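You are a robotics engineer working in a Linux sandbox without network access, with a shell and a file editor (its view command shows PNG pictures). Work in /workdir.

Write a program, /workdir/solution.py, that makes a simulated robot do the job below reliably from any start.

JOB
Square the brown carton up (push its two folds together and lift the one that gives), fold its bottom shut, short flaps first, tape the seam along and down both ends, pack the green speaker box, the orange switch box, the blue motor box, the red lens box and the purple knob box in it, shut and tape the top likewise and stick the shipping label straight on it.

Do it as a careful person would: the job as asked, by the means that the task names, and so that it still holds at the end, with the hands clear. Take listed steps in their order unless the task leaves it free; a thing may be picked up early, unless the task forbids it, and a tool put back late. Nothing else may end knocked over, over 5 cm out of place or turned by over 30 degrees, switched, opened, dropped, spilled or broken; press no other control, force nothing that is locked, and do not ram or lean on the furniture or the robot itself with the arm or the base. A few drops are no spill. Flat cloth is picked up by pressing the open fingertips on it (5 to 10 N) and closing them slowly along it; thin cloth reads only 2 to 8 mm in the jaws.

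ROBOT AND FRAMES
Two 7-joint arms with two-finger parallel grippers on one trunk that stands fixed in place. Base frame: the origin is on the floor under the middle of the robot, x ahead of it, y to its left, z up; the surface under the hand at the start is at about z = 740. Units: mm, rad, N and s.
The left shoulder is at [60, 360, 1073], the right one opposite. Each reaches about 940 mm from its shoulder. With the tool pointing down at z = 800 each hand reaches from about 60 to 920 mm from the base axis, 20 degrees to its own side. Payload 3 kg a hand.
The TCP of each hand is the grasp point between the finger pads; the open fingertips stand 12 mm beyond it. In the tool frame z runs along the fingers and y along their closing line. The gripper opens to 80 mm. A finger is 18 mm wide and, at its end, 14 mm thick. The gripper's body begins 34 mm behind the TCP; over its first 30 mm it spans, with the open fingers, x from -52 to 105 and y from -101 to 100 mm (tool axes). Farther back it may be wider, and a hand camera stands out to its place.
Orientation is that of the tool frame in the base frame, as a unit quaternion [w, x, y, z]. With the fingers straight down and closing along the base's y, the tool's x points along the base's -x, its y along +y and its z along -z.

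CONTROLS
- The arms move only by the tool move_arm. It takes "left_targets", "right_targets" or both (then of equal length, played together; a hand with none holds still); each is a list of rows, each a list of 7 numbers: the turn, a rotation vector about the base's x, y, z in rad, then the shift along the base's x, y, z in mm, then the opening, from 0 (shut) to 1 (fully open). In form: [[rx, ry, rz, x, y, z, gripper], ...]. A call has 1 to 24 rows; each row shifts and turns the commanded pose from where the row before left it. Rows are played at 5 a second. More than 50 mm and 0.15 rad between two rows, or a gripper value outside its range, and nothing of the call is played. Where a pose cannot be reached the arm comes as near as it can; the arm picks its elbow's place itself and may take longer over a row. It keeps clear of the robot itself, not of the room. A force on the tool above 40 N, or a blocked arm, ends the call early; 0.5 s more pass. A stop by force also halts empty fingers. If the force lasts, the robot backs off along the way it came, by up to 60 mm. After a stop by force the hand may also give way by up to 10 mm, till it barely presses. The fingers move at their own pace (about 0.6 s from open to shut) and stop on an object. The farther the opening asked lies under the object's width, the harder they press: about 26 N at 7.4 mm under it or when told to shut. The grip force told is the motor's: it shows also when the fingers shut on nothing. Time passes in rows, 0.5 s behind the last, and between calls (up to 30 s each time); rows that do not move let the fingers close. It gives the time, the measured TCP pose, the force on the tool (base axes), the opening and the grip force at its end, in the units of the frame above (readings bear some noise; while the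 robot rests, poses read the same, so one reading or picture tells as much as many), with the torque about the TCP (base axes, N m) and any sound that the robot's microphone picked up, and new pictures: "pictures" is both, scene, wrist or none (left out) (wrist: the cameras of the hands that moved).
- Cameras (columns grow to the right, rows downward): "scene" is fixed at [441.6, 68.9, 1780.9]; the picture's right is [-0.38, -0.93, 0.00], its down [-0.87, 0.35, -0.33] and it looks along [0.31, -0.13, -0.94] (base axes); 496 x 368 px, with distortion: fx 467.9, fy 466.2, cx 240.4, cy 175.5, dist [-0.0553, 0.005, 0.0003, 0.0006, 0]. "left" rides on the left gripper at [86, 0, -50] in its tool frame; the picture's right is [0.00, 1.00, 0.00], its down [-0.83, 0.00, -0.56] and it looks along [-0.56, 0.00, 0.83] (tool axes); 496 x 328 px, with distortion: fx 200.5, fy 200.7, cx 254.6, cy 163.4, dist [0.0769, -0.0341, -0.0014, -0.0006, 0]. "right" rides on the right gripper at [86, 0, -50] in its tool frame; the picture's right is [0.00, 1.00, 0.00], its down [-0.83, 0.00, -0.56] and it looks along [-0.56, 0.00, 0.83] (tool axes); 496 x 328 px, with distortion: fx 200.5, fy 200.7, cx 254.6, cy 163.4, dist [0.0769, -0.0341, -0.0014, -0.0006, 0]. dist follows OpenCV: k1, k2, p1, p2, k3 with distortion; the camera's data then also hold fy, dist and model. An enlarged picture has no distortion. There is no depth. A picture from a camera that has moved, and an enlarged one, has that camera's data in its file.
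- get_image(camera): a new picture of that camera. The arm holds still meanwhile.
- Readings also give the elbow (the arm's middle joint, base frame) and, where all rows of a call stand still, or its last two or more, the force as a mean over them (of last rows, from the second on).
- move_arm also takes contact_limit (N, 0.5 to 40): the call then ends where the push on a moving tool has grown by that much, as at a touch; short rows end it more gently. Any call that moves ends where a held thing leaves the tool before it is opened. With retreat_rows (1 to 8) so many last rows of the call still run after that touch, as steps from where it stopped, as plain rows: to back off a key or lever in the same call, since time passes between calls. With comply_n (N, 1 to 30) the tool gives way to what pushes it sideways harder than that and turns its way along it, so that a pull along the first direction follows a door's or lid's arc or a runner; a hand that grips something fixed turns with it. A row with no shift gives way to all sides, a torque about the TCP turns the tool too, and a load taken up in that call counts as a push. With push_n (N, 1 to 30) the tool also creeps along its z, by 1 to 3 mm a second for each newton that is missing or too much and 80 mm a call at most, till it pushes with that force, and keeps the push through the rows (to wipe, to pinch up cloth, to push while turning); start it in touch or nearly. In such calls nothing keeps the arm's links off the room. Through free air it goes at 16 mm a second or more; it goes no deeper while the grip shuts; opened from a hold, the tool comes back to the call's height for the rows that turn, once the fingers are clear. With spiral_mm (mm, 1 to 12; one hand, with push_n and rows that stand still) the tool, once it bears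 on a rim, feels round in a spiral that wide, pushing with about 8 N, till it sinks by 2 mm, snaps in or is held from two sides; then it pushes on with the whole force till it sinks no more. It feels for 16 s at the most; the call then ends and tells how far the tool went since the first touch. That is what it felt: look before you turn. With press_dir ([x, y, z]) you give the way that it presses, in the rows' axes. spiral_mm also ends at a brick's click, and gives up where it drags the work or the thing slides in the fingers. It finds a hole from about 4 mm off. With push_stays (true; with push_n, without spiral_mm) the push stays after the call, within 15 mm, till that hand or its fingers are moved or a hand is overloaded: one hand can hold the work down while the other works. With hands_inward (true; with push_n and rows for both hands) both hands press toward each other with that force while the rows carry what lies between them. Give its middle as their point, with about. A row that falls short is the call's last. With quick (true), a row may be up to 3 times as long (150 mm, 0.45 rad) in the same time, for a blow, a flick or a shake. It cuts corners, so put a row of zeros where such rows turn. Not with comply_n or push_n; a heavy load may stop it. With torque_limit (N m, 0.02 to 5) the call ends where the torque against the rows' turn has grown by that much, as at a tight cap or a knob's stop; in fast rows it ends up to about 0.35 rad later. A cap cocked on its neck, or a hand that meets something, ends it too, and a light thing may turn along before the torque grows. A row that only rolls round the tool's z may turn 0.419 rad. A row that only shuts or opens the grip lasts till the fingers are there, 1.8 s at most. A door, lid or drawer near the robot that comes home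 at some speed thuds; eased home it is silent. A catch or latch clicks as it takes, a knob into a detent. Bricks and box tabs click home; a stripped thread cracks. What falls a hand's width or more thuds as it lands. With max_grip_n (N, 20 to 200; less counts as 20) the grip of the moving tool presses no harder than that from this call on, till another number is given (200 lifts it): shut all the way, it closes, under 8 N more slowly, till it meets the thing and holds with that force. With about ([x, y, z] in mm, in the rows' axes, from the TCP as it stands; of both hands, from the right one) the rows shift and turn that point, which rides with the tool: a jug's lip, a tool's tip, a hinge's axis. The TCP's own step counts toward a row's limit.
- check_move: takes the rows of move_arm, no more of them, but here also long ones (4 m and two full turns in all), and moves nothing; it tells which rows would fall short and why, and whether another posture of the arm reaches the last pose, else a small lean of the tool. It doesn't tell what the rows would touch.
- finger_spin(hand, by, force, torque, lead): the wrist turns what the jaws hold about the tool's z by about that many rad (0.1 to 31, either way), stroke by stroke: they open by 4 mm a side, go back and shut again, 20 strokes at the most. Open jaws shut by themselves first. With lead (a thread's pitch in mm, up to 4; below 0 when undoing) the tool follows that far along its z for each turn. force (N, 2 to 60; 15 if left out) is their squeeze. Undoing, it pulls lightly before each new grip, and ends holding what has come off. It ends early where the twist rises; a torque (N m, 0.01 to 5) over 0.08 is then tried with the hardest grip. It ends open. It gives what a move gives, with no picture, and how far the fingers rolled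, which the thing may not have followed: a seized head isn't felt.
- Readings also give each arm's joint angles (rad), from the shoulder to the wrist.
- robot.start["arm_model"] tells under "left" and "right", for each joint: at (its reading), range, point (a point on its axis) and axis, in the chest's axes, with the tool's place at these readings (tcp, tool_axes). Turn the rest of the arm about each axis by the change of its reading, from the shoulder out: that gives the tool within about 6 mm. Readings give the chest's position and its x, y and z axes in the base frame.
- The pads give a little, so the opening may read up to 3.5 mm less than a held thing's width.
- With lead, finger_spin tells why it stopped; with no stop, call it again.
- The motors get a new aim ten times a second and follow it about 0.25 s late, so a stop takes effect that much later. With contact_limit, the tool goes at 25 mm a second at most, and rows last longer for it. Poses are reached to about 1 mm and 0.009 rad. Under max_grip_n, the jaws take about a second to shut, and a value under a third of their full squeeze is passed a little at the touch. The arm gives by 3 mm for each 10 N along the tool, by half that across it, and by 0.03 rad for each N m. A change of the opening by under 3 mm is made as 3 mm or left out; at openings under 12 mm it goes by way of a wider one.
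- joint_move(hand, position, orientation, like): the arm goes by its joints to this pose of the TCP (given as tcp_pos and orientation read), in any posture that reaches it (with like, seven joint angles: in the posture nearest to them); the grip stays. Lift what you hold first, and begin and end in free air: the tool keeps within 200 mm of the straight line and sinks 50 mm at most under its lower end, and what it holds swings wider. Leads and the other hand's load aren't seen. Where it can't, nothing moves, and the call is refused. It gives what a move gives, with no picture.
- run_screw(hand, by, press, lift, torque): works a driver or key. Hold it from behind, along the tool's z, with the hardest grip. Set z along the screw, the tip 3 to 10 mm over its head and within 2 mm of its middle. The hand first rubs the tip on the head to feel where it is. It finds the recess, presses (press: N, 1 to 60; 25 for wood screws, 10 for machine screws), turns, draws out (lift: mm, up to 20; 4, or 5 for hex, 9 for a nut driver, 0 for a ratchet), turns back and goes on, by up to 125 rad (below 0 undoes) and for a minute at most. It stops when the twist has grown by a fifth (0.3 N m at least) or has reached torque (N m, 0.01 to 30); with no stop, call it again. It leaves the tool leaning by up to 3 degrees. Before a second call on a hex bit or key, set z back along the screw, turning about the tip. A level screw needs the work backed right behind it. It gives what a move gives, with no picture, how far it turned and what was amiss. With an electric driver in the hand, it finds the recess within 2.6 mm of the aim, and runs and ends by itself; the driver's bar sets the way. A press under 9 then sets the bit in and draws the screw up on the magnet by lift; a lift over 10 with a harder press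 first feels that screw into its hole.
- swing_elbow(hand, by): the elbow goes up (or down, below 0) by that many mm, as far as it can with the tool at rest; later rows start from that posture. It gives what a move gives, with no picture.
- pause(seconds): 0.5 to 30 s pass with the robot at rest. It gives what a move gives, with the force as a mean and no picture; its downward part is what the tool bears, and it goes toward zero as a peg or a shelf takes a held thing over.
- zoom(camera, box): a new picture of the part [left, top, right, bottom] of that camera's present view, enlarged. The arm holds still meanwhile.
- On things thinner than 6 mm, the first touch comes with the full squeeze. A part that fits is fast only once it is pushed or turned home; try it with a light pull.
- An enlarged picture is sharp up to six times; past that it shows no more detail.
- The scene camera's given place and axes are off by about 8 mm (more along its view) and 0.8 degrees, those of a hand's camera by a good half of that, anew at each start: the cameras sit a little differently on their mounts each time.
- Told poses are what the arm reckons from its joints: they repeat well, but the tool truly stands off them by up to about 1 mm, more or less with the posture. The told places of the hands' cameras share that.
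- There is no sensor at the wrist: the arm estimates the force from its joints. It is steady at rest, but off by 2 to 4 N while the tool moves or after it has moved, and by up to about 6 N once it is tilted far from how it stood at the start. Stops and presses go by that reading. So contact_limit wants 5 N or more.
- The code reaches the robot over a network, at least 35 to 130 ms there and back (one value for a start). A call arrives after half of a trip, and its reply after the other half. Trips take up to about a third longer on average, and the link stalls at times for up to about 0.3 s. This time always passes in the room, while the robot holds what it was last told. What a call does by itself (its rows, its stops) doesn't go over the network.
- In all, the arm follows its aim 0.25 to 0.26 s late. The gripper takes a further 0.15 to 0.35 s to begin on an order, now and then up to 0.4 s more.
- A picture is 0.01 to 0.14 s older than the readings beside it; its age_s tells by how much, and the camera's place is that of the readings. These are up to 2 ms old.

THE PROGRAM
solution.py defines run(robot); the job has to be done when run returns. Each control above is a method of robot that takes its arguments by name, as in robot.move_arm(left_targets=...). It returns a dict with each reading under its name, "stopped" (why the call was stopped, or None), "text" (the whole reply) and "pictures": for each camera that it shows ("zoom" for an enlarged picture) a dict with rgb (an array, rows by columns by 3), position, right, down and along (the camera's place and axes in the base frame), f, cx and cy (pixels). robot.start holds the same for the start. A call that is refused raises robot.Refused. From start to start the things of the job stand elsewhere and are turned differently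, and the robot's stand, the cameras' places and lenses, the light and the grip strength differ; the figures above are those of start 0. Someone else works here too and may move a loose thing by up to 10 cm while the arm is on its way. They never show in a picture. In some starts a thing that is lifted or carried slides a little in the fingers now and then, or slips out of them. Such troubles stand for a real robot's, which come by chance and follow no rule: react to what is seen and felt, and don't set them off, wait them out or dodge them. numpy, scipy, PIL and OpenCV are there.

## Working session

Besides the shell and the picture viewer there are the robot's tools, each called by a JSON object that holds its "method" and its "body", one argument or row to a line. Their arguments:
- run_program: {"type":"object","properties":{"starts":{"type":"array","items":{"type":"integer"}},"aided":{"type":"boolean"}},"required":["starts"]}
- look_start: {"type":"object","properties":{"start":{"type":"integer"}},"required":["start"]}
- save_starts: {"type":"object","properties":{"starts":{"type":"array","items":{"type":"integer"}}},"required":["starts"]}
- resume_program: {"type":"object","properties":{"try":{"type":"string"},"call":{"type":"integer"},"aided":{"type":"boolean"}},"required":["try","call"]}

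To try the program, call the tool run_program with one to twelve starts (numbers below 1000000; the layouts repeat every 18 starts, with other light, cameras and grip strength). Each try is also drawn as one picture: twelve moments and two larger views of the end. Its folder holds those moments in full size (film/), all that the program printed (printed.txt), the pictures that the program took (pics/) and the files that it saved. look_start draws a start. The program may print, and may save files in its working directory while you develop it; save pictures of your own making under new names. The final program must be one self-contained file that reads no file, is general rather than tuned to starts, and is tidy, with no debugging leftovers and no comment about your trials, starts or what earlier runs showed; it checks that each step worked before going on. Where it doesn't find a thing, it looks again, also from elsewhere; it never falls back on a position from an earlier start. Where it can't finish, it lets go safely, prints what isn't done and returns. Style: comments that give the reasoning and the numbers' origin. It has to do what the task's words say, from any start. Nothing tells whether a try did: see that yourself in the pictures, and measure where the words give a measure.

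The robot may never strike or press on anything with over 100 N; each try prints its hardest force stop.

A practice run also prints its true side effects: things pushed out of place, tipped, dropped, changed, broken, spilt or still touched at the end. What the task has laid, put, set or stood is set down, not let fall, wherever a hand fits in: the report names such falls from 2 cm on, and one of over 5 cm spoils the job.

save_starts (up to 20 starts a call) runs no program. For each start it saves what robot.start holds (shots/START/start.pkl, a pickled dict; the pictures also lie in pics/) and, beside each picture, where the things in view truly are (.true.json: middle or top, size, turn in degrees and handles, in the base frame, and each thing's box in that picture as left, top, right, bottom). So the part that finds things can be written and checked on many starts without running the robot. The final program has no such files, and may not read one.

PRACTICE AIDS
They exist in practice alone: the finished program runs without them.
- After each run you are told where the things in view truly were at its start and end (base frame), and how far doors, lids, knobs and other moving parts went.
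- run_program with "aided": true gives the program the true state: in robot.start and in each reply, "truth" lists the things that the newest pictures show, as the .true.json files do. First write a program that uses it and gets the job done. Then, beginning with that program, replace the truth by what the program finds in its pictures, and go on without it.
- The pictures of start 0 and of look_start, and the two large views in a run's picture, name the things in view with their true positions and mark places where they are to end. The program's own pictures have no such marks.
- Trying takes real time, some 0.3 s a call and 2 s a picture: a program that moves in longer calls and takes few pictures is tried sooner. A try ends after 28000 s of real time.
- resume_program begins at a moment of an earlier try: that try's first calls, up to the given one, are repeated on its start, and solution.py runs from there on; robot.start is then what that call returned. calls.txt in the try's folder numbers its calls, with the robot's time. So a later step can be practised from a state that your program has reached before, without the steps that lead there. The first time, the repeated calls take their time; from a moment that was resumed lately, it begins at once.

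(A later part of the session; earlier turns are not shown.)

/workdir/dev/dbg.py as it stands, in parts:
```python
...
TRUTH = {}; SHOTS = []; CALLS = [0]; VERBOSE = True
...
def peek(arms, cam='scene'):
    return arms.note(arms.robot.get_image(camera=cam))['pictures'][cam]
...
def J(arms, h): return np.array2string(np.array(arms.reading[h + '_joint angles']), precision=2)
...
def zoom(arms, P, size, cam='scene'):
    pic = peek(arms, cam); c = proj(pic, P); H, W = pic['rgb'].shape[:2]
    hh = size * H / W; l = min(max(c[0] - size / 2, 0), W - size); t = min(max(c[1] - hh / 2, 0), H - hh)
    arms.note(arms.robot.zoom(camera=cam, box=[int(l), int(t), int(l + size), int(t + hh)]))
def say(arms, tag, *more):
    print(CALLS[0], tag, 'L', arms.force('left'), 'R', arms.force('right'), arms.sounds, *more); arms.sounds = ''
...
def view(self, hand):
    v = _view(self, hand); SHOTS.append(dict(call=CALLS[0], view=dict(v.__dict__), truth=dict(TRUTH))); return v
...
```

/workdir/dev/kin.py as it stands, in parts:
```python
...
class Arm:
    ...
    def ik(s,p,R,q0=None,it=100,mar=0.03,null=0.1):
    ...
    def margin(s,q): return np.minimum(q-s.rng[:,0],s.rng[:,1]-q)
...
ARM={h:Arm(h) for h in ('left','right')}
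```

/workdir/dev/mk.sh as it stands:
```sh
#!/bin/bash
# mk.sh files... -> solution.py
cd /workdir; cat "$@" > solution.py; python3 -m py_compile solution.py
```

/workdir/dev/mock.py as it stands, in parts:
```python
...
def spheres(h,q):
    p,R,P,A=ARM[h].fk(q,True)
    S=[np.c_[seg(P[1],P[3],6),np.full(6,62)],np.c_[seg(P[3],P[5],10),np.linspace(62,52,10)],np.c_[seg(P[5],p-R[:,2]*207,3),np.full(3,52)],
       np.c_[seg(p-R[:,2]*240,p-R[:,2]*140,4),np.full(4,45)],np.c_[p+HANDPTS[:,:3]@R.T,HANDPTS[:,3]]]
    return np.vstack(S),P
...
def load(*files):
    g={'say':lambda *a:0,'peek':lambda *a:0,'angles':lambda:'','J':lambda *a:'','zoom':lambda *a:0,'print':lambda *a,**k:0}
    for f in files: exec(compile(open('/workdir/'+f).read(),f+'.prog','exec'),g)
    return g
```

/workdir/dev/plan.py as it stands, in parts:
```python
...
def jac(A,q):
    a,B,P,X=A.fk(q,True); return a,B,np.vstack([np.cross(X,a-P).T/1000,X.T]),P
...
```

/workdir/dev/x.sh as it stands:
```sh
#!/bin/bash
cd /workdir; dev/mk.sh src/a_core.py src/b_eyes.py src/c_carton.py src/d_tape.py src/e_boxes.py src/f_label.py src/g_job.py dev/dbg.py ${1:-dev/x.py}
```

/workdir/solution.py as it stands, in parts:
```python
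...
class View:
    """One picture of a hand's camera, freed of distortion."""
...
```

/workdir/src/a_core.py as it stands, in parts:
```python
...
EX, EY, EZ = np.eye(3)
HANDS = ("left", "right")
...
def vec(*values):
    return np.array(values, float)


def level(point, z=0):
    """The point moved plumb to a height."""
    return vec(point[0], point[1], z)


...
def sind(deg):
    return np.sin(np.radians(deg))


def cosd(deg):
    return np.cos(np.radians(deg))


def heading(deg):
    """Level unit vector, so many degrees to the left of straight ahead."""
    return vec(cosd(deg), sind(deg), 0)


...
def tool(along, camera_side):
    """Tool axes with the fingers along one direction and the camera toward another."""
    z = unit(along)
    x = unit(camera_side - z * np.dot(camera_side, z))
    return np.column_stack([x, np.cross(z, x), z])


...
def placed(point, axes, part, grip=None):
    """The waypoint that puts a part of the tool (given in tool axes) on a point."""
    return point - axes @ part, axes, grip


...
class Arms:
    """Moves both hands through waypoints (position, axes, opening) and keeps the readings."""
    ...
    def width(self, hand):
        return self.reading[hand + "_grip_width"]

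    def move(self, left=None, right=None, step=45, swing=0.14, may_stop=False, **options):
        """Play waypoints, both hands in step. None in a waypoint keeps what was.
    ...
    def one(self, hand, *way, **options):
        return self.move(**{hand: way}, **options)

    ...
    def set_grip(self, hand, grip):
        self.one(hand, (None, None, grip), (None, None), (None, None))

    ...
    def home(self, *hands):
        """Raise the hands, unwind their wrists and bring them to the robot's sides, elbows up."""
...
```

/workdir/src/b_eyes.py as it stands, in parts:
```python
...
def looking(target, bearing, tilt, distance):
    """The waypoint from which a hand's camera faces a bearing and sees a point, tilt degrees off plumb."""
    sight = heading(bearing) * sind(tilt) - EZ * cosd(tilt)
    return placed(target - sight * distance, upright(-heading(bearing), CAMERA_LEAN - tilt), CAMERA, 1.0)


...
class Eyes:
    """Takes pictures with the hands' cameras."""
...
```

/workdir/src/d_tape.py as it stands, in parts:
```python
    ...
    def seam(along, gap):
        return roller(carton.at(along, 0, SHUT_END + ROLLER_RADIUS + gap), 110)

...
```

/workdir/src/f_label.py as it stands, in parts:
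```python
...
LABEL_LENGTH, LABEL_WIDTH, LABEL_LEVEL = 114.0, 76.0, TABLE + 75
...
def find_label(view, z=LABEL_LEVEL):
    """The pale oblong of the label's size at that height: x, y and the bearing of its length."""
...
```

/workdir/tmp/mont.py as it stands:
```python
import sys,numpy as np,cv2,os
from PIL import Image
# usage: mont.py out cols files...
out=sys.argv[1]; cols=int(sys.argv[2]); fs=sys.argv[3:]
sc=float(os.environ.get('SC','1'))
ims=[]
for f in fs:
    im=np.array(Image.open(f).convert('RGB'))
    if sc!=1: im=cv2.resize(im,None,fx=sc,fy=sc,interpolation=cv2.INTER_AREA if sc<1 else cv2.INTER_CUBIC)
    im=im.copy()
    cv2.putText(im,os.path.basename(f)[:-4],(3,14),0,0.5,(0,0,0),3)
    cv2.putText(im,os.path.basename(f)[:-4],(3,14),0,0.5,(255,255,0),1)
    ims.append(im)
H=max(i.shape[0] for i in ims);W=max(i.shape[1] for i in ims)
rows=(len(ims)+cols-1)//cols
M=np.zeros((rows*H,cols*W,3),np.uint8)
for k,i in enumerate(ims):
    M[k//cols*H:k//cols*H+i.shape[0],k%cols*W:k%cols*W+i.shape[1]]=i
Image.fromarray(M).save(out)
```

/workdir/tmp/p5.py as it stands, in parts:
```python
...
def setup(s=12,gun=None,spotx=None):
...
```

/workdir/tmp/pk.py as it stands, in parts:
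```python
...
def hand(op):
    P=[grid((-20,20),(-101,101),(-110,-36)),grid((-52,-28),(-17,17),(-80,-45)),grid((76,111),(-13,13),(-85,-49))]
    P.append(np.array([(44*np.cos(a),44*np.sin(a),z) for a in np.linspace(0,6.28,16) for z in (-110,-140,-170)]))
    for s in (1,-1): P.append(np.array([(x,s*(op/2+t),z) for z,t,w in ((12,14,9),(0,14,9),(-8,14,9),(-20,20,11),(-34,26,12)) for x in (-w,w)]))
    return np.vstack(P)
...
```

```bash
cd /workdir; cut -c1-210 runs/059_start12/printed.txt | head -96
```

```text
== step 2 from call 50
57 see L [-0.2  1.5  2.4] R [ 0.7 -2.3 -0.5]  [698.9  65.9 -89.8] 0.84 Bbf=0 Btf=0 fbf=0 ftf=0 lbf=0 ltf=0 lw=2 rbf=0 | [700.  -10.  746.5] [700.  65.] yaw -90.0
63 pressed L [-2.4  2.4 11.9] R [-5.7 -1.4 16.8] 
64 slid L [7.  3.4 9.6] R [ 9.3  2.8 12. ] 
72 see L [1.9 0.3 2.1] R [ 0.9 -0.2 -0.6]  [667.8  56.4 -90.1] 0.84 Bbf=0 Btf=0 fbf=0 ftf=0 lbf=0 ltf=0 lw=2 rbf=0 rtf=0 | [668.5 -20.  746.5] [669.  55.] yaw -90.0
80 sq24 L [-1.3 14.   2.9] R [  2.  -11.5   2.8]  Bbf=0 Btf=0 fbf=0 ftf=0 lbf=0 ltf=0 lw=24 rbf=0 rtf=0 | [669.  -12.5 774.5] [669.  56.] yaw -90.0
84 sq48 L [-1.3  6.9  0.6] R [ 1.7 -2.4  1.6]  Bbf=0 Btf=0 fbf=0 ftf=0 lbf=0 ltf=0 lw=48 rbf=0 rtf=0 | [668.5   5.5 800. ] [669.  55.] yaw -91.0
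86 sq84 L [-1.2  0.4 -0.5] R [ 1.6 -1.7  0.4]  Bbf=0 Btf=0 fbf=0 ftf=0 lbf=0 ltf=0 lw=86 rbf=0 rtf=0 | [669.  -91.  825.5] [670. -82.] yaw -90.0
88 sq95 L [-0.6  0.7  1.1] R [ 2.6 -0.7  7.4]  Bbf=0 Btf=0 fbf=0 ftf=0 lbf=0 ltf=0 lw=104 rbf=0 rtf=0 | [669.  -78.  836.5] [669. -84.] yaw -91.0
91 sq135 L [-0.1 -1.1  1.8] R [1.6 1.7 4.4]  Bbf=0 Btf=0 fbf=0 ftf=0 lbf=0 ltf=0 lw=135 rbf=0 rtf=0 | [669.5 -30.  796.5] [669. -83.] yaw -91.0
== step 3 from call 94
101 see L [0.  0.1 0.1] R [ 4.  -0.2  0.6]  [668.3 -92.1  -0.1  -6.6] 0.77 Bbf=0 Btf=0 fbf=0 ftf=0 lbf=0 ltf=0 lw=84 rbf=0 rtf=0 | [670.  -89.  818.5] [670. -82.] yaw -90.0
105 pinched L [-0.8  1.6  5. ] R [ 0.6  0.2 -0.7]  3.1
107 stood L [3.1 1.2 2.9] R [ 1.1 -0.9 -0.1]  3.1
116 see L [0.7 1.5 0. ] R [ 0.4 -1.   1.1]  [636.2  -7.4 115.1  -4.5   0.1   1.4   0.8] 0.69 Bbf=0 Btf=0 fbf=0 ftf=0 lbf=0 ltf=0 lw=83 rbf=0 rtf=0 | [634.5  -0.5 866. ] [562. -26.] yaw -65.0
== step 4 from call 116
120 shorts L [ 2.7 -0.4  5.7] R [1.2 2.2 4. ]  Bbf=-4 Btf=0 fbf=-1 ftf=0 lbf=118 ltf=0 lw=87 rbf=124 rtf=0 | [638.  -4. 866.] [566. -32.] yaw -66.0
124 hold L [0.7 0.1 1.2] R [2.6 1.  1.6]  Bbf=-1 Btf=0 fbf=-1 ftf=1 lbf=94 ltf=0 lw=87 rbf=95 rtf=0 | [637.5  -3.  866. ] [566. -31.] yaw -66.0
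127 near L [6.4 4.4 9.9] R [-2.9 -4.4  2. ]  Bbf=40 Btf=0 fbf=6 ftf=18 lbf=83 ltf=0 lw=87 rbf=88 rtf=0 | [615.5 -12.5 865. ] [545. -42.] yaw -65.0
131 longs L [ 1.9  1.7 11.6] R [-4.2  1.2  3.5]  Bbf=82 Btf=0 fbf=88 ftf=18 lbf=89 ltf=0 lw=87 rbf=89 rtf=0 | [622. -13. 866.] [555. -50.] yaw -59.0
137 held L [ 0.5  1.1 13.7] R [-0.5  0.3  3.4]  Bbf=82 Btf=0 fbf=88 ftf=6 lbf=89 ltf=0 lw=87 rbf=89 rtf=0 | [623. -13. 866.] [556. -50.] yaw -59.0
== step 5 from call 138
145 gun L [ 0.7  0.5 13.9] R [1.3 1.6 0.1]  [ 585.3 -438.    10.6] 0.9833333333333333 [ 585. -439.   10.]
148 gun gripped L [ 0.8  1.1 14.6] R [ 1.8  0.9 -2. ]  21.8
156 wall 48 -2.0 L [ 1.5  1.2 14.5] R [ 1.4 -2.  -6.8] heard: rip
162 wall 30 -3.5 L [ 1.3  1.7 14.7] R [ 2.4 -2.4 -8.5] heard: rip
168 wall 10 -3.5 L [ 1.4  2.  14.6] R [ 2.7 -2.  -7. ] heard: rip
177 top -8.0 L [ 3.6 -1.5 14. ] R [ 3.8 -5.2  0.7] 
178 -84 L [-0.5 -4.3 13.6] R [  7.4 -10.5  18.5] 
179 -64 L [-0.6 -1.4 14.8] R [ 5.6 -8.8 22.2] 
180 -44 L [ 1.2  2.7 16.8] R [ 4.2 -5.7 -8.2] 
181 -24 L [ 0.3  3.  16.7] R [ 4.9 -4.8 -5.5] 
182 -4 L [-0.6  3.8 16.8] R [ 6.  -6.5 -5.8] heard: rip
183 16 L [-0.5  3.5 17.3] R [ 6.  -7.8 -3.3] 
185 lifted L [ 0.1 -2.9 18.5] R [-0.8  2.2 -7.3] heard: rip, snap piv 0.7 h [-39.8  -0.3  -6.2]
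199 see L [0.9 1.  0.7] R [ 2.   1.5 -0.9]  [606.1 -16.8 115.3] 0.73 Bbf=47 Btf=-1 fbf=51 ftf=6 lbf=87 ltf=0 lw=90 rbf=87 rtf=0 | [607. -15. 866.] [538. -48.] yaw -65.0
== step 6 from call 199
221 see L [1.1 0.9 3.1] R [-0.2  1.2 -0.7]  [633.8  -5.4 -64.5] 0.82 Bbf=46 Btf=0 fbf=48 ftf=5 lbf=87 ltf=0 lw=89 rbf=86 rtf=0 | [634.   -4.5 866. ] [704.  28.] yaw 115.0
== step 7 from call 221
226 held L [-1.3 -0.1 13.6] R [ 2.7 -1.   0.3]  Bbf=87 Btf=0 fbf=86 ftf=5 lbf=89 ltf=0 lw=89 rbf=89 rtf=0 | [634.   -4.5 866. ] [704.  28.] yaw 115.0
== step 8 from call 226
233 gun L [-1.3  0.1 12.9] R [-1.4  1.1 -0.7]  [ 587.9 -435.5   11.5] 0.9666666666666667 [ 587. -437.   11.]
236 gun gripped L [-1.5  0.2 12.9] R [ 0.9  1.9 -0.6]  22.2
246 wall 48 -5.0 L [-1.9  1.5 12.5] R [ 2.4 -2.3 -8.3] heard: rip
253 wall 30 -5.0 L [-2.4  1.6 12.6] R [ 1.7 -2.6 -6.9] heard: rip
259 wall 10 -3.5 L [-2.5  1.8 12.5] R [ 2.6 -1.1 -8.5] heard: rip
265 top -3.5 L [-1.2 -0.4  9.2] R [ 1.1  1.9 -2.9] heard: rip
266 -84 L [-1.1 -0.7  8.8] R [ 0.4  0.3 -1.3] 
267 -64 L [-0.8 -0.8  8.5] R [-1.   1.4 -1.1] heard: rip
268 -44 L [-1.1 -0.8  8.8] R [ 0.8  0.3 -0.7] heard: rip
269 -24 L [-0.8 -0.9  8.2] R [ 1.1  2.  -2.3] heard: rip
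270 -4 L [-1.  -0.5  8.6] R [ 0.6  0.2 -1.5] heard: rip
271 16 L [-1.2 -0.9  8.7] R [ 0.2  1.5 -2.7] heard: rip
273 lifted L [-2.6  0.3 10.3] R [-1.4  2.3 -7.9] heard: snap piv 0.1 h [-46.    0.2   0.1]
287 see L [0.7 0.9 1.3] R [1.2 0.9 0.3]  [634.7  -6.  115.5] 0.94 Bbf=90 Btf=0 fbf=89 ftf=5 lbf=89 ltf=0 lw=89 rbf=89 rtf=0 | [635.   -4.5 866. ] [705.  28.] yaw 115.0
== step 9 from call 287
296 tipped L [0.1 7.7 0.9] R [ 1.2 -6.1  1.2] 
== step 10 from call 298
305 see L [0.6 0.1 0.7] R [ 0.8  0.1 -0.6]  [660.8  -6.7  -0.2  -1.1] 0.89 Bbf=89 Btf=0 fbf=89 ftf=6 lbf=89 ltf=0 lw=89 rbf=89 rtf=0 | [664.   -5.  818.5] [664.  -5.] yaw 90.0
309 pinched L [-0.3  0.6  5.2] R [1.5 1.9 0.7]  3.1
311 stood L [0.8 0.8 3.6] R [ 1.9  1.4 -0.2]  3.1
320 see L [0.7 0.6 2. ] R [ 1.   1.2 -0.6]  [634.6  -2.5 115.3   4.9   2.8   3.3   6.2] 0.94 Bbf=89 Btf=0 fbf=89 ftf=6 lbf=89 ltf=0 lw=89 rbf=89 rtf=0 | [633.5  -2.5 792.5] [564. -35.] yaw 115.0
== step 11 from call 320
334 see L [ 0.4 -0.4  2.5] R [ 0.6  1.1 -0.9]  [635.9  -1.5 115.7 -66.8 -64.4 -54.9 -51.4] 0.91 Bbf=89 Btf=-51 fbf=89 ftf=-53 lbf=89 ltf=-63 lw=89 rbf=89 rtf=-63 | [637.5  -1.  792.5] [568. -34.] yaw 115.0
== step 12 from call 334
339 green L [1.3 1.  2.4] R [0.2 1.8 0.8]  [653.5 314.5  63.5] 0.6086956521739131 [ 649.  310.  757. -117.    0.]
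344 down L [1.6 1.4 1.6] R [ 1.5 -0.2  0.2] 
350 widened L [ 1.6 -0.   1.3] R [ 0.5  1.  -0.8]  72.2
355 orange L [1.2 1.1 1.7] R [ 0.6  0.9 -0.2]  [641.4 422.3  78.4] 0.7971014492753623 [640. 418. 757.  77.   0.]
360 down L [ 1.3 -0.8  3.9] R [ 1.9  0.5 -0.8] 
366 widened L [2.6 2.  2. ] R [ 1.1  0.7 -0.2]  72.2
371 blue L [1.3 0.  3.7] R [ 1.4  1.5 -0.3]  [755.3 418.5  25.8] 0.6153846153846154 [754. 414. 757.  25.   0.]
376 down L [1.9 0.9 1.3] R [ 0.5  0.8 -1.5] 
381 red L [0.2 0.5 2.6] R [ 0.1  1.8 -0.9]  [814.1 346.5  25.1] 1.0 [ 813.  344.  757. -155.    0.]
386 down L [0.2 1.5 1.3] R [ 0.1  0.3 -1.7] 
391 purple L [1.7 0.2 2.5] R [ 0.8  0.7 -0.1]  [540.7 322.9 -92.5] 0.75 [539. 319. 757.  87.   0.]
396 down L [0.9 0.  2.4] R [-0.5  2.9 -1.8] 
405 see L [ 0.4 -1.5  0. ] R [ 0.7  1.4 -0.4]  [635.6  -1.1 115.6 -67.2 -64.9 -55.5 -51.1] 0.91 Bbf=89 Btf=-51 fbf=89 ftf=-53 lbf=89 ltf=-63 lw=89 rbf=89 rtf=-64 | [637.5  -1.  792.5] [568. -34.] yaw 115.0
== step 13 from call 405
409 shorts L [ 3.  -4.5  5.2] R [-2.9  4.1  3.7]  Bbf=89 Btf=-51 fbf=89 ftf=-53 lbf=89 ltf=104 lw=89 rbf=89 rtf=103 | [637.   -0.5 792.5] [568. -34.] yaw 115.0
413 hold L [0.  0.6 0.2] R [0.9 0.  2.5]  Bbf=89 Btf=-51 fbf=89 ftf=-53 lbf=89 ltf=92 lw=89 rbf=89 rtf=92 | [636.5  -1.  792.5] [567. -34.] yaw 115.0
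416 near L [1.3 1.1 5.5] R [-2.2  0.5  1.3]  Bbf=89 Btf=61 fbf=89 ftf=-6 lbf=89 ltf=87 lw=89 rbf=89 rtf=87 | [635.   -1.  792.5] [566. -35.] yaw 116.0
420 longs L [1.6 1.  7.2] R [-3.4 -0.1  3.5]  Bbf=89 Btf=86 fbf=89 ftf=86 lbf=89 ltf=89 lw=89 rbf=89 rtf=89 | [635.  -1. 792.] [566. -35.] yaw 116.0
426 held L [ 1.5  0.7 10.8] R [-1.1  1.   0.4]  Bbf=89 Btf=86 fbf=90 ftf=87 lbf=89 ltf=89 lw=89 rbf=89 rtf=89 | [635.  -1. 792.] [566. -35.] yaw 116.0
== step 14 from call 427
434 gun L [ 1.5  0.  12.5] R [ 1.2  1.  -2. ]  [ 587.8 -433.2   12. ] 0.9666666666666667 [ 587. -435.   11.]
437 gun gripped L [ 1.5  0.1 12.5] R [-0.9  1.  -3.1]  22.2
446 wall 48 -3.5 L [ 1.4  0.2 12.6] R [ 3.5 -1.9 -6.9] heard: rip
452 wall 30 -3.5 L [ 1.4  0.1 12.4] R [ 2.7 -3.3 -7.4] heard: rip
457 wall 10 -2.0 L [ 1.3  0.  12.9] R [ 3.8 -1.2 -7.5] heard: rip
460 top 1.0 L [ 1.6 -0.6 12.2] R [ 0.2  3.8 -7. ] heard: rip
461 -84 L [ 1.9 -0.8 11.9] R [ 2.1  2.7 -3.9] heard: rip
462 -64 L [ 1.5 -0.8 11.9] R [-0.7  0.8 -4.8] heard: rip
463 -44 L [ 1.8 -0.7 11.7] R [-0.7  0.9 -2.3] heard: rip
464 -24 L [ 1.5 -0.7 11.8] R [ 1.1  0.3 -2.3] heard: rip
465 -4 L [ 1.4 -0.8 11.8] R [-0.5  2.  -3.6] heard: rip
```

View /workdir/runs/059_start12/film.png

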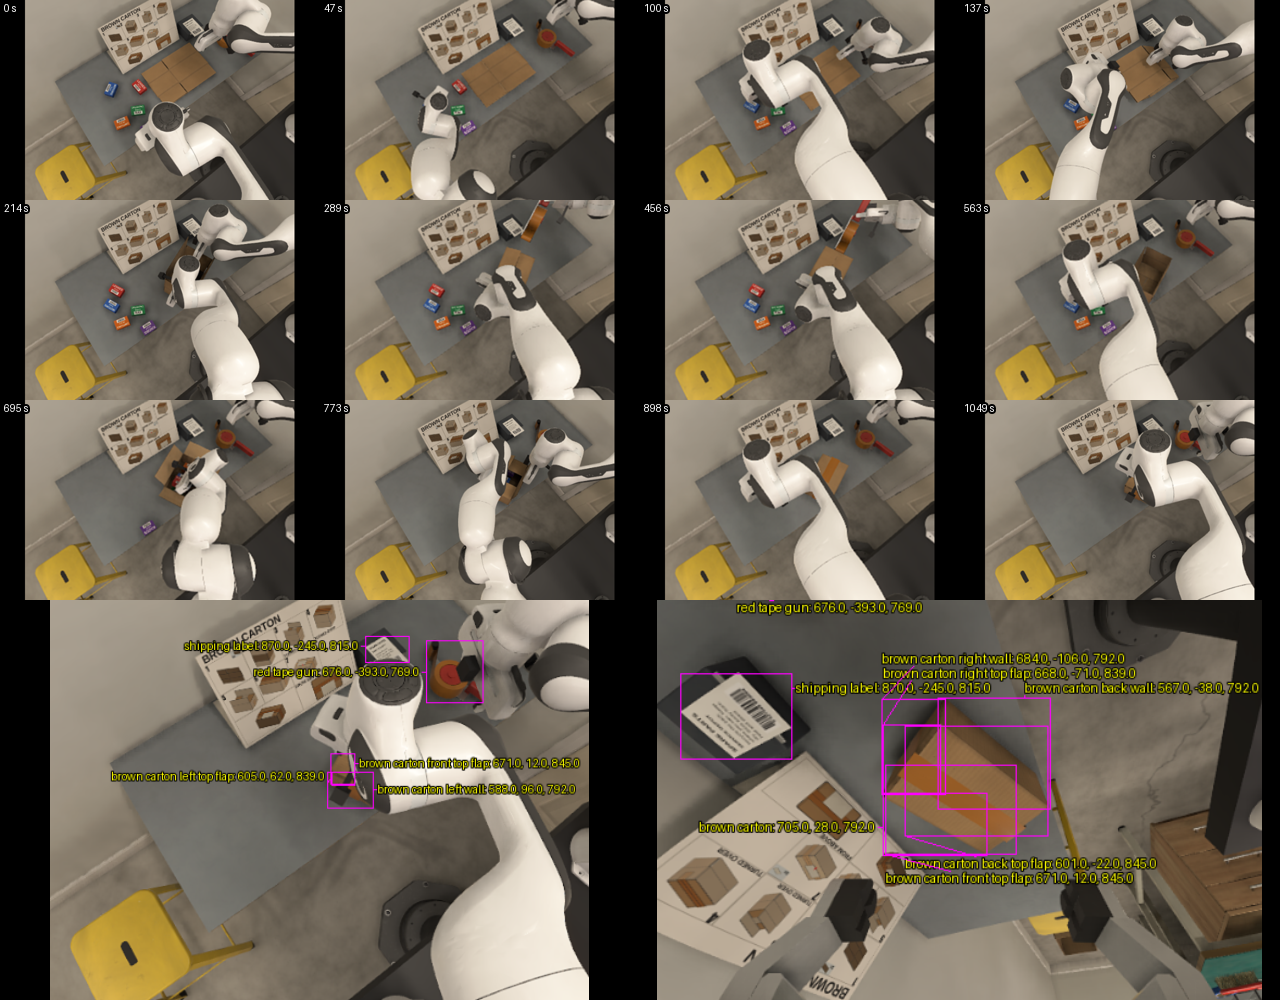

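```bash
cd /workdir; stat -c '%n %w %y' runs/056_start{0,1,2,5,11}/film.png runs/056_start{0,1,2,5,11}/solution.py runs/059_start12/{solution.py,film.png} | cut -c1-110; ls runs/059_start12/pics | wc -l
cat > tmp/vw.py <<'E'
import pickle,sys,time,numpy as np,cv2
for f in ('a_core','b_eyes','c_carton','d_tape','e_boxes','f_label'): exec(open('/workdir/src/%s.py'%f).read())
np.set_printoptions(precision=1,suppress=True,linewidth=200)
def views(run):
    out=[]
    for d in pickle.load(open('/workdir/runs/%s/views.pkl'%run,'rb')):
        v=View.__new__(View); v.__dict__.update(d['view']); v.call=d['call']; v.truth=d['truth']; out.append(v)
    return out
def sheet(ims,cols,name='/workdir/tmp/m.png',sc=1):
    ims=[np.dstack([i]*3) if i.ndim==2 else i for i in ims]; ims=ims+[np.zeros_like(ims[0])]*(-len(ims)%cols)
    M=np.vstack([np.hstack(ims[i:i+cols]) for i in range(0,len(ims),cols)]).astype(np.uint8)
    cv2.imwrite(name,cv2.resize(M,None,fx=sc,fy=sc,interpolation=cv2.INTER_AREA if sc<1 else cv2.INTER_CUBIC)[:,:,::-1])
E
cd tmp; python3 - <<'E'
from vw import *
V=views('059_start12'); print([(v.call,v.hand[0]) for v in V])
sheet([v.rgb[60:240,140:380] for v in V if v.call in (198,199,286,287,481,482,565,566)],4,sc=1.5)
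E
```

```text
runs/056_start0/film.png 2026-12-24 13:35:20.576924606 +0000 1970-01-01 00:00:00.000000000 +0000
runs/056_start1/film.png 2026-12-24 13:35:44.748925626 +0000 1970-01-01 00:00:00.000000000 +0000
runs/056_start2/film.png 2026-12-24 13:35:44.472925614 +0000 1970-01-01 00:00:00.000000000 +0000
runs/056_start5/film.png 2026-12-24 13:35:45.084925640 +0000 1970-01-01 00:00:00.000000000 +0000
runs/056_start11/film.png 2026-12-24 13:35:20.556924605 +0000 1970-01-01 00:00:00.000000000 +0000
runs/056_start0/solution.py 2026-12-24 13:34:46.820923182 +0000 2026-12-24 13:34:46.824804112 +0000
runs/056_start1/solution.py 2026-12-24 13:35:11.452924221 +0000 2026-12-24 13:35:11.457717111 +0000
runs/056_start2/solution.py 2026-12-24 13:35:11.344924217 +0000 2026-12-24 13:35:11.349113763 +0000
runs/056_start5/solution.py 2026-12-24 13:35:14.184924337 +0000 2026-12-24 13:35:14.190728546 +0000
runs/056_start11/solution.py 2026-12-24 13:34:46.332923162 +0000 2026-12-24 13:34:46.338832714 +0000
runs/059_start12/solution.py 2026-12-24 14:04:37.100998693 +0000 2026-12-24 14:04:37.106866121 +0000
runs/059_start12/film.png 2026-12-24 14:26:26.297053913 +0000 1970-01-01 00:00:00.000000000 +0000
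116
[(56, 'l'), (57, 'r'), (71, 'l'), (72, 'r'), (100, 'l'), (101, 'r'), (115, 'l'), (116, 'r'), (145, 'r'), (198, 'l'), (199, 'r'), (220, 'l'), (221, 'r'), (233, 'r'), (286, 'l'), (287, 'r'), (304, 'l'), (305, 'r'), (319, 'l'), (320, 'r'), (333, 'l'), (334, 'r'), (339, 'l'), (355, 'l'), (371, 'l'), (381, 'l'), (391, 'l'), (404, 'l'), (405, 'r'), (434, 'r'), (481, 'l'), (482, 'r'), (503, 'l'), (504, 'r'), (516, 'r'), (565, 'l'), (566, 'r')]
```

View /workdir/tmp/m.png

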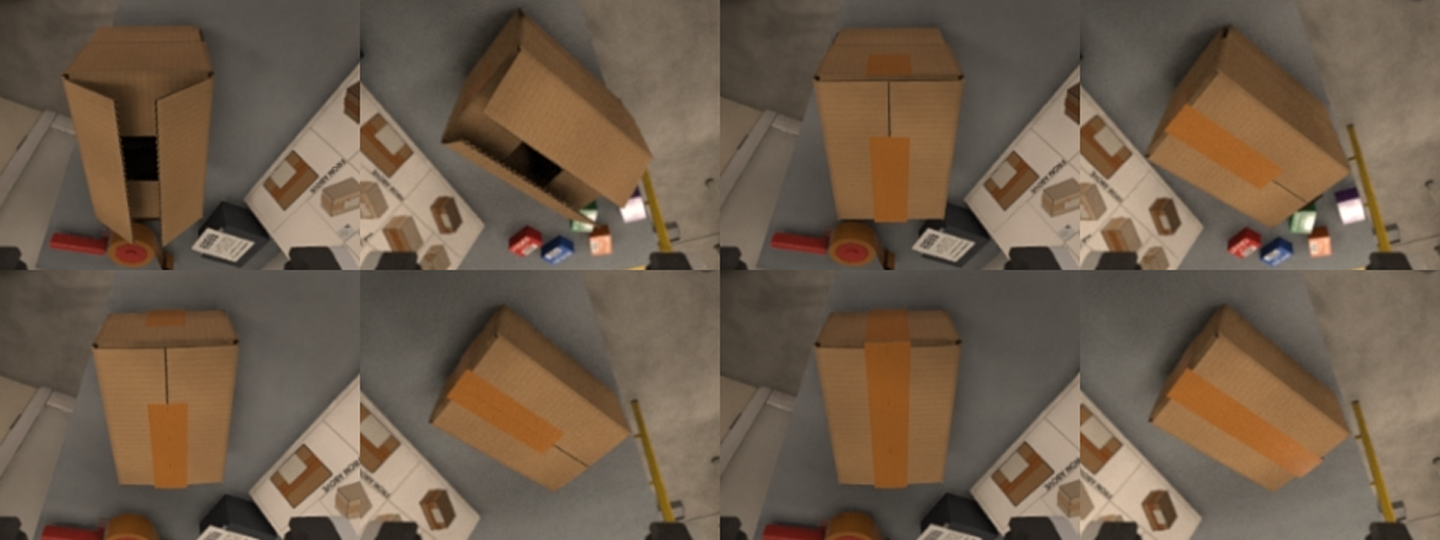

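```bash
cd /workdir
cat > dev/x.py <<'E'


def label_axes(ahead, pitch):
    return tool(ahead * cosd(pitch) - EZ * sind(pitch), np.cross(ahead, EZ))


def lab():
    return [(n, t['centre'], t['yaw'], t['tilt'], t['size']) for n, t in TRUTH.items() if 'label' in n and 'feeder' not in n]


def run(robot):
    arms = Arms(robot); eyes = Eyes(arms)
    label = vec(870, -245, 0); ahead = heading(label[2])
    arms.home(*HANDS)
    arms.move(left=[looking(level(label, 815) - ahead * 60, -80, 65, 260)], right=[looking(level(label, 815), 0, 30, 300)])
    v = eyes.view('right'); print(find_label(v), lab())
    def pose(back, up, grip, pitch=36):
        return placed(level(label, LABEL_LEVEL + up) - ahead * (57 - 17 + back), label_axes(ahead, pitch), vec(0, 0, 12), grip)
    arms.one('right', pose(50, 100, 0.45), pose(40, 5, 0.45)); arms.one('right', pose(0, 0, 0.45), step=8)
    say(arms, 'at', J(arms, 'right')); zoom(arms, level(label, 815) - ahead * 40, 160, 'left'); print(lab())
    arms.set_grip('right', 0); say(arms, 'pinched', arms.width('right')); zoom(arms, level(label, 815) - ahead * 40, 160, 'left'); print(lab())
    for back, up in ((10, 3), (30, 8), (60, 15), (110, 30), (130, 100)):
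        arms.one('right', pose(back, up, 0), step=8); say(arms, 'pull', arms.width('right'))
        zoom(arms, level(label, 815 + up) - ahead * back, 200, 'left'); print(lab())
    peek(arms, 'right')
    arms.one('right', pose(130, 100, 0, 50)); zoom(arms, level(label, 880) - ahead * 130, 200, 'left'); print(lab())
E
dev/x.sh
```

```text
(no output)
```

{"method": "run_program", "body": {
  "starts": [12],
  "aided": true
}}

```text
start 12: the program ran to its end; ended at 27 s after 32 calls; force stops 0; side effects: wj label is still touched; picture: runs/060_start12/film.png
truly, at the start (base frame, mm): brown carton middle [700.0, 65.0, 742.0], turned -90.0 degrees; green speaker box middle [649.0, 310.0, 757.0], turned -117.0 degrees; brown carton inside top [655.0, 65.0, 818.0], turned -90.0 degrees; orange switch box middle [640.0, 418.0, 757.0], turned 77.0 degrees; blue motor box middle [837.0, 366.0, 757.0], turned 125.0 degrees; red lens box middle [758.0, 228.0, 757.0], turned -175.0 degrees; purple knob box middle [539.0, 319.0, 757.0], turned 87.0 degrees; shipping label middle [870.0, -245.0, 815.0], turned -90.0 degrees; brown carton back bottom flap middle [611.0, -85.0, 751.0], turned to 0.0 degrees (shut 90.0, open 0.0); brown carton back wall middle [700.0, -85.0, 751.0], turned to 178.0 degrees (shut 90.0, open 0.0); brown carton back top flap middle [789.0, -85.0, 751.0], turned to 0.0 degrees (shut 90.0, open 0.0); brown carton front bottom flap middle [611.0, 65.0, 742.0], turned to 0.0 degrees (shut 90.0, open 0.0); brown carton left bottom flap middle [615.0, 100.0, 748.0], turned to 0.0 degrees (shut 90.0, open 0.0); brown carton left wall middle [700.0, 100.0, 748.0], turned to 2.0 degrees (shut 90.0, open 0.0); brown carton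 front top flap middle [789.0, 65.0, 742.0], turned to 0.0 degrees (shut 90.0, open 0.0); brown carton left top flap middle [785.0, 100.0, 748.0], turned to 0.0 degrees (shut 90.0, open 0.0)
truly, at the end (base frame, mm): green speaker box middle [649.0, 310.0, 757.0], turned -117.0 degrees; brown carton inside top [655.0, 65.0, 818.0], turned -90.0 degrees; orange switch box middle [640.0, 418.0, 757.0], turned 77.0 degrees; blue motor box middle [837.0, 366.0, 757.0], turned 125.0 degrees; red lens box middle [758.0, 228.0, 757.0], turned -175.0 degrees; purple knob box middle [539.0, 319.0, 757.0], turned 87.0 degrees; shipping label middle [726.0, -247.0, 874.0], turned -91.0 degrees; brown carton back top flap middle [789.0, -85.0, 751.0], turned to 0.0 degrees (shut 90.0, open 0.0); brown carton right top flap middle [785.0, -120.0, 744.0], turned to -0.0 degrees (shut 90.0, open 0.0); brown carton back wall middle [700.0, -85.0, 751.0], turned to 178.0 degrees (shut 90.0, open 0.0); brown carton right wall middle [700.0, -120.0, 744.0], turned to 2.0 degrees (shut 90.0, open 0.0); red tape gun middle [674.0, -406.0, 769.0], turned 10.0 degrees; label feeder middle [896.0, -245.0, 777.0], turned -90.0 degrees; brown carton right bottom flap middle [615.0, -120.0, 744.0], turned to -0.0 degrees (shut 90.0, open 0.0); brown carton back bottom flap middle [611.0, -85.0, 751.0], turned to 0.0 degrees (shut 90.0, open 0.0); brown carton front top flap middle [789.0, 65.0, 742.0], turned to 0.0 degrees (shut 90.0, open 0.0)
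truly, parts that move: brown carton back bottom flap turns from 90 (shut) to 0 (open) degrees: 0 at the start, 0 to 0 on the way, 0 at the end; brown carton back wall turns from 90 (shut) to 0 (open) degrees: 178 at the start, 178 to 178 on the way, 178 at the end; brown carton back top flap turns from 90 (shut) to 0 (open) degrees: 0 at the start, 0 to 0 on the way, 0 at the end; brown carton front bottom flap turns from 90 (shut) to 0 (open) degrees: 0 at the start, 0 to 0 on the way, 0 at the end; brown carton left bottom flap turns from 90 (shut) to 0 (open) degrees: 0 at the start, 0 to 0 on the way, 0 at the end; brown carton left wall turns from 90 (shut) to 0 (open) degrees: 2 at the start, 2 to 2 on the way, 2 at the end; brown carton front top flap turns from 90 (shut) to 0 (open) degrees: 0 at the start, 0 to 0 on the way, 0 at the end; brown carton left top flap turns from 90 (shut) to 0 (open) degrees: 0 at the start, 0 to 0 on the way, 0 at the end
(array([ 869.8, -244.6,   -0.7]), 0.9660562133789062) [('shipping label', [870.0, -245.0, 815.0], -90.0, 0, [76.0, 114.0, 0.0])]
8 at L [0.  0.4 0.9] R [-2.6 -0.8 -2.5]  [ 0.17  0.92 -0.08  1.38 -2.52  0.1   1.07]
[('shipping label', [870.0, -245.0, 815.0], -90.0, 0, [76.0, 114.0, 0.0])]
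11 pinched L [-0.3  0.4  0.9] R [-5.2 -0.4  8.6]  2.0
[('shipping label', [872.0, -245.0, 824.0], -90.0, 0, [76.0, 114.0, 0.0])]
14 pull L [ 0.2 -0.4  1.1] R [7.  2.4 6.5]  2.3
[('shipping label', [864.0, -245.0, 832.0], -90.0, 28, [76.0, 114.0, 0.0])]
17 pull L [-0.1  0.5  1.3] R [ 0.9  1.8 -4.3]  0.4
[('shipping label', [840.0, -246.0, 827.0], -91.0, 36, [76.0, 114.0, 0.0])]
20 pull L [-0.7  0.7  1.1] R [-0.2  1.9 -3. ]  0.4
[('shipping label', [816.0, -246.0, 824.0], -91.0, 2, [76.0, 114.0, 0.0])]
23 pull L [-0.6  0.8  1. ] R [ 3.4 -0.2 -1.5]  0.4
[('shipping label', [752.0, -247.0, 810.0], -91.0, 50, [76.0, 114.0, 0.0])]
26 pull L [0.  1.  1.4] R [-0.7  0.9 -2.6]  0.4
[('shipping label', [733.0, -247.0, 880.0], -91.0, 49, [76.0, 114.0, 0.0])]
[('shipping label', [726.0, -247.0, 874.0], -91.0, 59, [76.0, 114.0, 0.0])]
```

```bash
cd /workdir; ls runs/060_start12/pics/*.png | xargs -n1 basename | tr '\n' ' '; SC=0.8 python3 tmp/mont.py tmp/m.png 3 $(ls runs/060_start12/pics/*zoom*.png) $(ls runs/060_start12/pics/*right*.png | tail -1)
```

```text
000_left.png 000_right.png 000_scene.png 007_right.png 011_left.png 012_zoom.png 014_left.png 015_zoom.png 017_left.png 018_zoom.png 021_left.png 022_zoom.png 024_left.png 025_zoom.png 027_left.png 028_zoom.png 031_left.png 032_zoom.png 033_right.png 035_left.png 036_zoom.png 
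```

View /workdir/tmp/m.png

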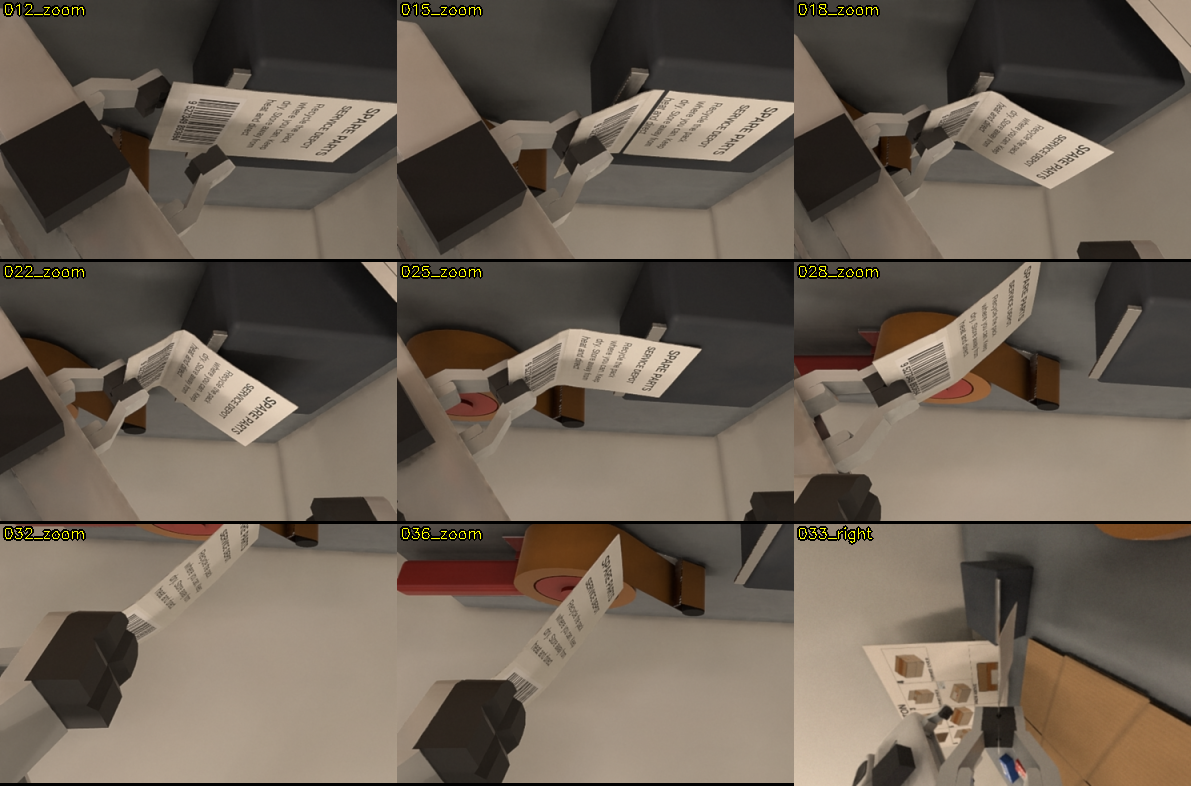

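```bash
cd /workdir; cat dev/e13.py dev/e14.py | cut -c1-220
```

```text
def run(robot):
    b=Bot(robot)
    b.note(robot.get_image(camera='scene'))
    c=vec(661,2,913)
    def show(tag):
        print(tag,b.force('left'),b.force('right'),angles(b),b.last['stopped'])
    def pose(s,a,r=41):
        R=DOWN
        q=np.radians(a); e=-s*EY*np.sin(q)+EZ*np.cos(q); n=s*EY*np.cos(q)+EZ*np.sin(q)
        if a<=90: P=c+s*EY*110+e*r+n*3.5+s*EY*54
        else: P=c+s*EY*110+e*(r-14)+n*3.5+s*EY*40
        return P+EZ*12,R,1.0
    def both(As,pic='none',**k):
        b.go(left=[pose(1,a,**k) for a in As],right=[pose(-1,a,**k) for a in As],pictures=pic)
    l,r=pose(1,-30),pose(-1,-30)
    b.go(left=[(b.pos('left')+vec(0,60,60),None),(l[0]+vec(0,60,60),l[1],1.0)],right=[(b.pos('right')+vec(0,-60,60),None),(r[0]+vec(0,-60,60),r[1],1.0)])
    both([-10,-5,-5,-5],'scene'); show('start')
    for top in (90,112,135):
        both(list(np.arange(10,top,10))+[top]*5,'scene'); show(top)
        both(list(np.arange(top,10,-10))+[10]*3,'scene'); show('back')
def run(robot):
    b=Bot(robot)
    c=vec(660.5,2.5,917)
    def show(tag):
        print(tag,b.force('left'),b.force('right'),angles(b),b.last['stopped'])
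    up=lambda h,d:(b.pos(h)+d,None)
    R=frame(-EZ,EY)
    G=vec(737,2.5,980)
    b.go(left=[up('left',vec(0,0,100)),(G+EZ*60,R,0.3),(G,R)],right=[up('right',vec(0,0,100)),(vec(620,-330,1080),DOWN,0.0)])
    print(b.last['left_joint angles'])
    b.go(left=[(G,R,0.0)]*4)
    way=[(G+EZ*20,R)]+[(c+rot(EZ,a)@(G-c)+EZ*20,rot(EZ,a)@R) for a in range(7,90,7)]+[(c+rot(EZ,89)@(G-c)+EZ*20,rot(EZ,89)@R)]
    b.go(left=way); p,R=way[-1]
    b.go(left=[(p-EZ*21,R)],step=5); b.go(left=[(None,R,0.3)]*3); b.go(left=[(p+EZ*40,R,0.3),(p+vec(0,150,60),R,0.0)],pictures='scene'); show('turned')
    print(b.last['left_joint angles'])
    t=b.truth['brown carton']; u=rot(EZ,t['yaw'])@EX; v=np.cross(EZ,u); c=vec(*t['centre'][:2],917)+v*76.75
    print(c,u,v)
    def pose(s,a,r=55):
        tilt=np.radians(35 if s>0 else 45)
        R=frame(-s*v*np.sin(tilt)-EZ*np.cos(tilt),v)
        q=np.radians(a); e=-s*v*np.sin(q)+EZ*np.cos(q); n=s*v*np.cos(q)+EZ*np.sin(q)
        P=c+s*v*75+e*r+n*(7.5+5*abs(R[:,0]@n))
        return P-R@vec(0,0,8),R,0.0
    def both(As,pic='none',**k):
        b.go(left=[pose(1,a,**k) for a in As],right=[pose(-1,a,**k) for a in As],pictures=pic)
    l,r=pose(1,-20),pose(-1,-20)
    b.go(left=[(l[0]+vec(0,60,60),l[1],0.0)],right=[(r[0]+vec(0,-60,60),r[1],0.0)])
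    both([-20,-5,-5],'scene'); show('start')
    for a in (6,12,20,30,45,60,75,88):
        both([a-4,a,a]); show(a)
        if b.last['stopped']: break
    b.note(robot.get_image(camera='scene')); show('end')
```

```bash
cd /workdir; cat > tmp/k3.py <<'E'
from p5 import *
from kin import ARM
from plan import jac
np.set_printoptions(precision=2,suppress=True,linewidth=200)
g,m,job=setup(12); globals().update({k:g[k] for k in 'vec heading tool EZ cosd sind level Carton turn'.split()})
def sols(p,R):
    out=[]; rs=np.random.RandomState(0); A=ARM['right']
    for k in range(25):
        q,e,r=A.ik(p,R,A.at+rs.randn(7)*[.5,.3,.5,.3,1.5,.8,1.5])
        if e<2 and r<.02:
            J=jac(A,q)[2]; S,P=mock.spheres('right',q)
            if P[3][2]>1100: out.append((round(A.margin(q).min(),2),round(np.linalg.svd(J,compute_uv=False)[-1],3),int(P[3][1]),q))
    return sorted(out,key=lambda x:-x[0]*x[1])[:3]
for side in (1,-1):
    ax=lambda a,p:tool(heading(a)*cosd(p)-EZ*sind(p),np.cross(heading(a),EZ)*side)
    for tag,p,R in (('pick',vec(820,-245,835),ax(0,36)),('pick17',vec(885,-440,835),ax(-25,36)),('place',vec(635,-70,875),ax(115,50)),('place36',vec(625,-50,930),ax(115,36))):
        print(side,tag,*sols(p,R),sep='\n   ')
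E
cd tmp; python3 k3.py
```

```text
1
   pick
   (np.float64(0.49), np.float64(0.134), -453, array([-0.49,  1.04,  0.73,  1.56, -2.37,  0.45,  0.3 ]))
   (np.float64(0.51), np.float64(0.119), -412, array([-0.31,  0.95,  0.5 ,  1.52, -2.36,  0.33,  0.49]))
   (np.float64(0.5), np.float64(0.112), -394, array([-0.22,  0.92,  0.39,  1.5 , -2.36,  0.29,  0.57]))
1
   pick17
   (np.float64(0.68), np.float64(0.1), -435, array([-0.31,  1.05,  0.27,  1.25, -1.9 ,  0.37,  0.31]))
   (np.float64(0.59), np.float64(0.115), -478, array([-0.53,  1.13,  0.62,  1.29, -2.08,  0.54,  0.2 ]))
   (np.float64(0.68), np.float64(0.099), -432, array([-0.3 ,  1.05,  0.25,  1.25, -1.89,  0.36,  0.31]))
1
   place
   (np.float64(0.52), np.float64(0.169), -489, array([-0.67,  1.2 ,  1.2 ,  1.78, -0.49,  0.91, -3.02]))
   (np.float64(0.48), np.float64(0.17), -495, array([-0.69,  1.25,  1.23,  1.78, -0.55,  0.93, -2.98]))
   (np.float64(0.42), np.float64(0.163), -450, array([-0.55,  0.98,  1.02,  1.8 , -0.14,  0.85, -3.23]))
1
   place36
   (np.float64(0.39), np.float64(0.17), -511, array([-0.74,  1.34,  1.35,  1.78, -0.39,  0.98, -3.04]))
   (np.float64(0.38), np.float64(0.171), -512, array([-0.75,  1.35,  1.36,  1.78, -0.42,  0.98, -3.02]))
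   (np.float64(0.38), np.float64(0.163), -478, array([-0.66,  1.07,  1.18,  1.79, -0.02,  0.92, -3.27]))
-1
   pick
   (np.float64(0.5), np.float64(0.114), -399, array([-0.24,  0.92,  0.42,  1.5 , -2.36,  0.3 , -2.59]))
   (np.float64(0.5), np.float64(0.11), -388, array([-0.19,  0.91,  0.36,  1.49, -2.36,  0.27, -2.54]))
   (np.float64(0.48), np.float64(0.102), -364, array([-0.07,  0.89,  0.21,  1.46, -2.39,  0.21, -2.41]))
-1
   pick17
   (np.float64(0.66), np.float64(0.106), -451, array([-0.4 ,  1.07,  0.41,  1.26, -1.97,  0.43, -2.87]))
   (np.float64(0.67), np.float64(0.101), -439, array([-0.33,  1.05,  0.31,  1.26, -1.92,  0.38, -2.84]))
   (np.float64(0.69), np.float64(0.095), -423, array([-0.25,  1.04,  0.18,  1.24, -1.85,  0.32, -2.81]))
-1
   place
   (np.float64(1.11), np.float64(0.174), -279, array([ 0.34,  0.62, -0.03,  1.75,  0.84,  1.07, -0.65]))
   (np.float64(1.11), np.float64(0.173), -300, array([ 0.2 ,  0.62,  0.13,  1.76,  0.74,  1.02, -0.61]))
   (np.float64(1.11), np.float64(0.173), -293, array([ 0.24,  0.62,  0.08,  1.75,  0.77,  1.03, -0.62]))
-1
   place36
   (np.float64(1.15), np.float64(0.175), -294, array([ 0.27,  0.58,  0.01,  1.72,  0.99,  1.27, -0.69]))
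   (np.float64(1.15), np.float64(0.174), -306, array([ 0.18,  0.58,  0.11,  1.73,  0.94,  1.23, -0.67]))
   (np.float64(1.14), np.float64(0.174), -314, array([ 0.13,  0.58,  0.18,  1.73,  0.91,  1.21, -0.66]))
```

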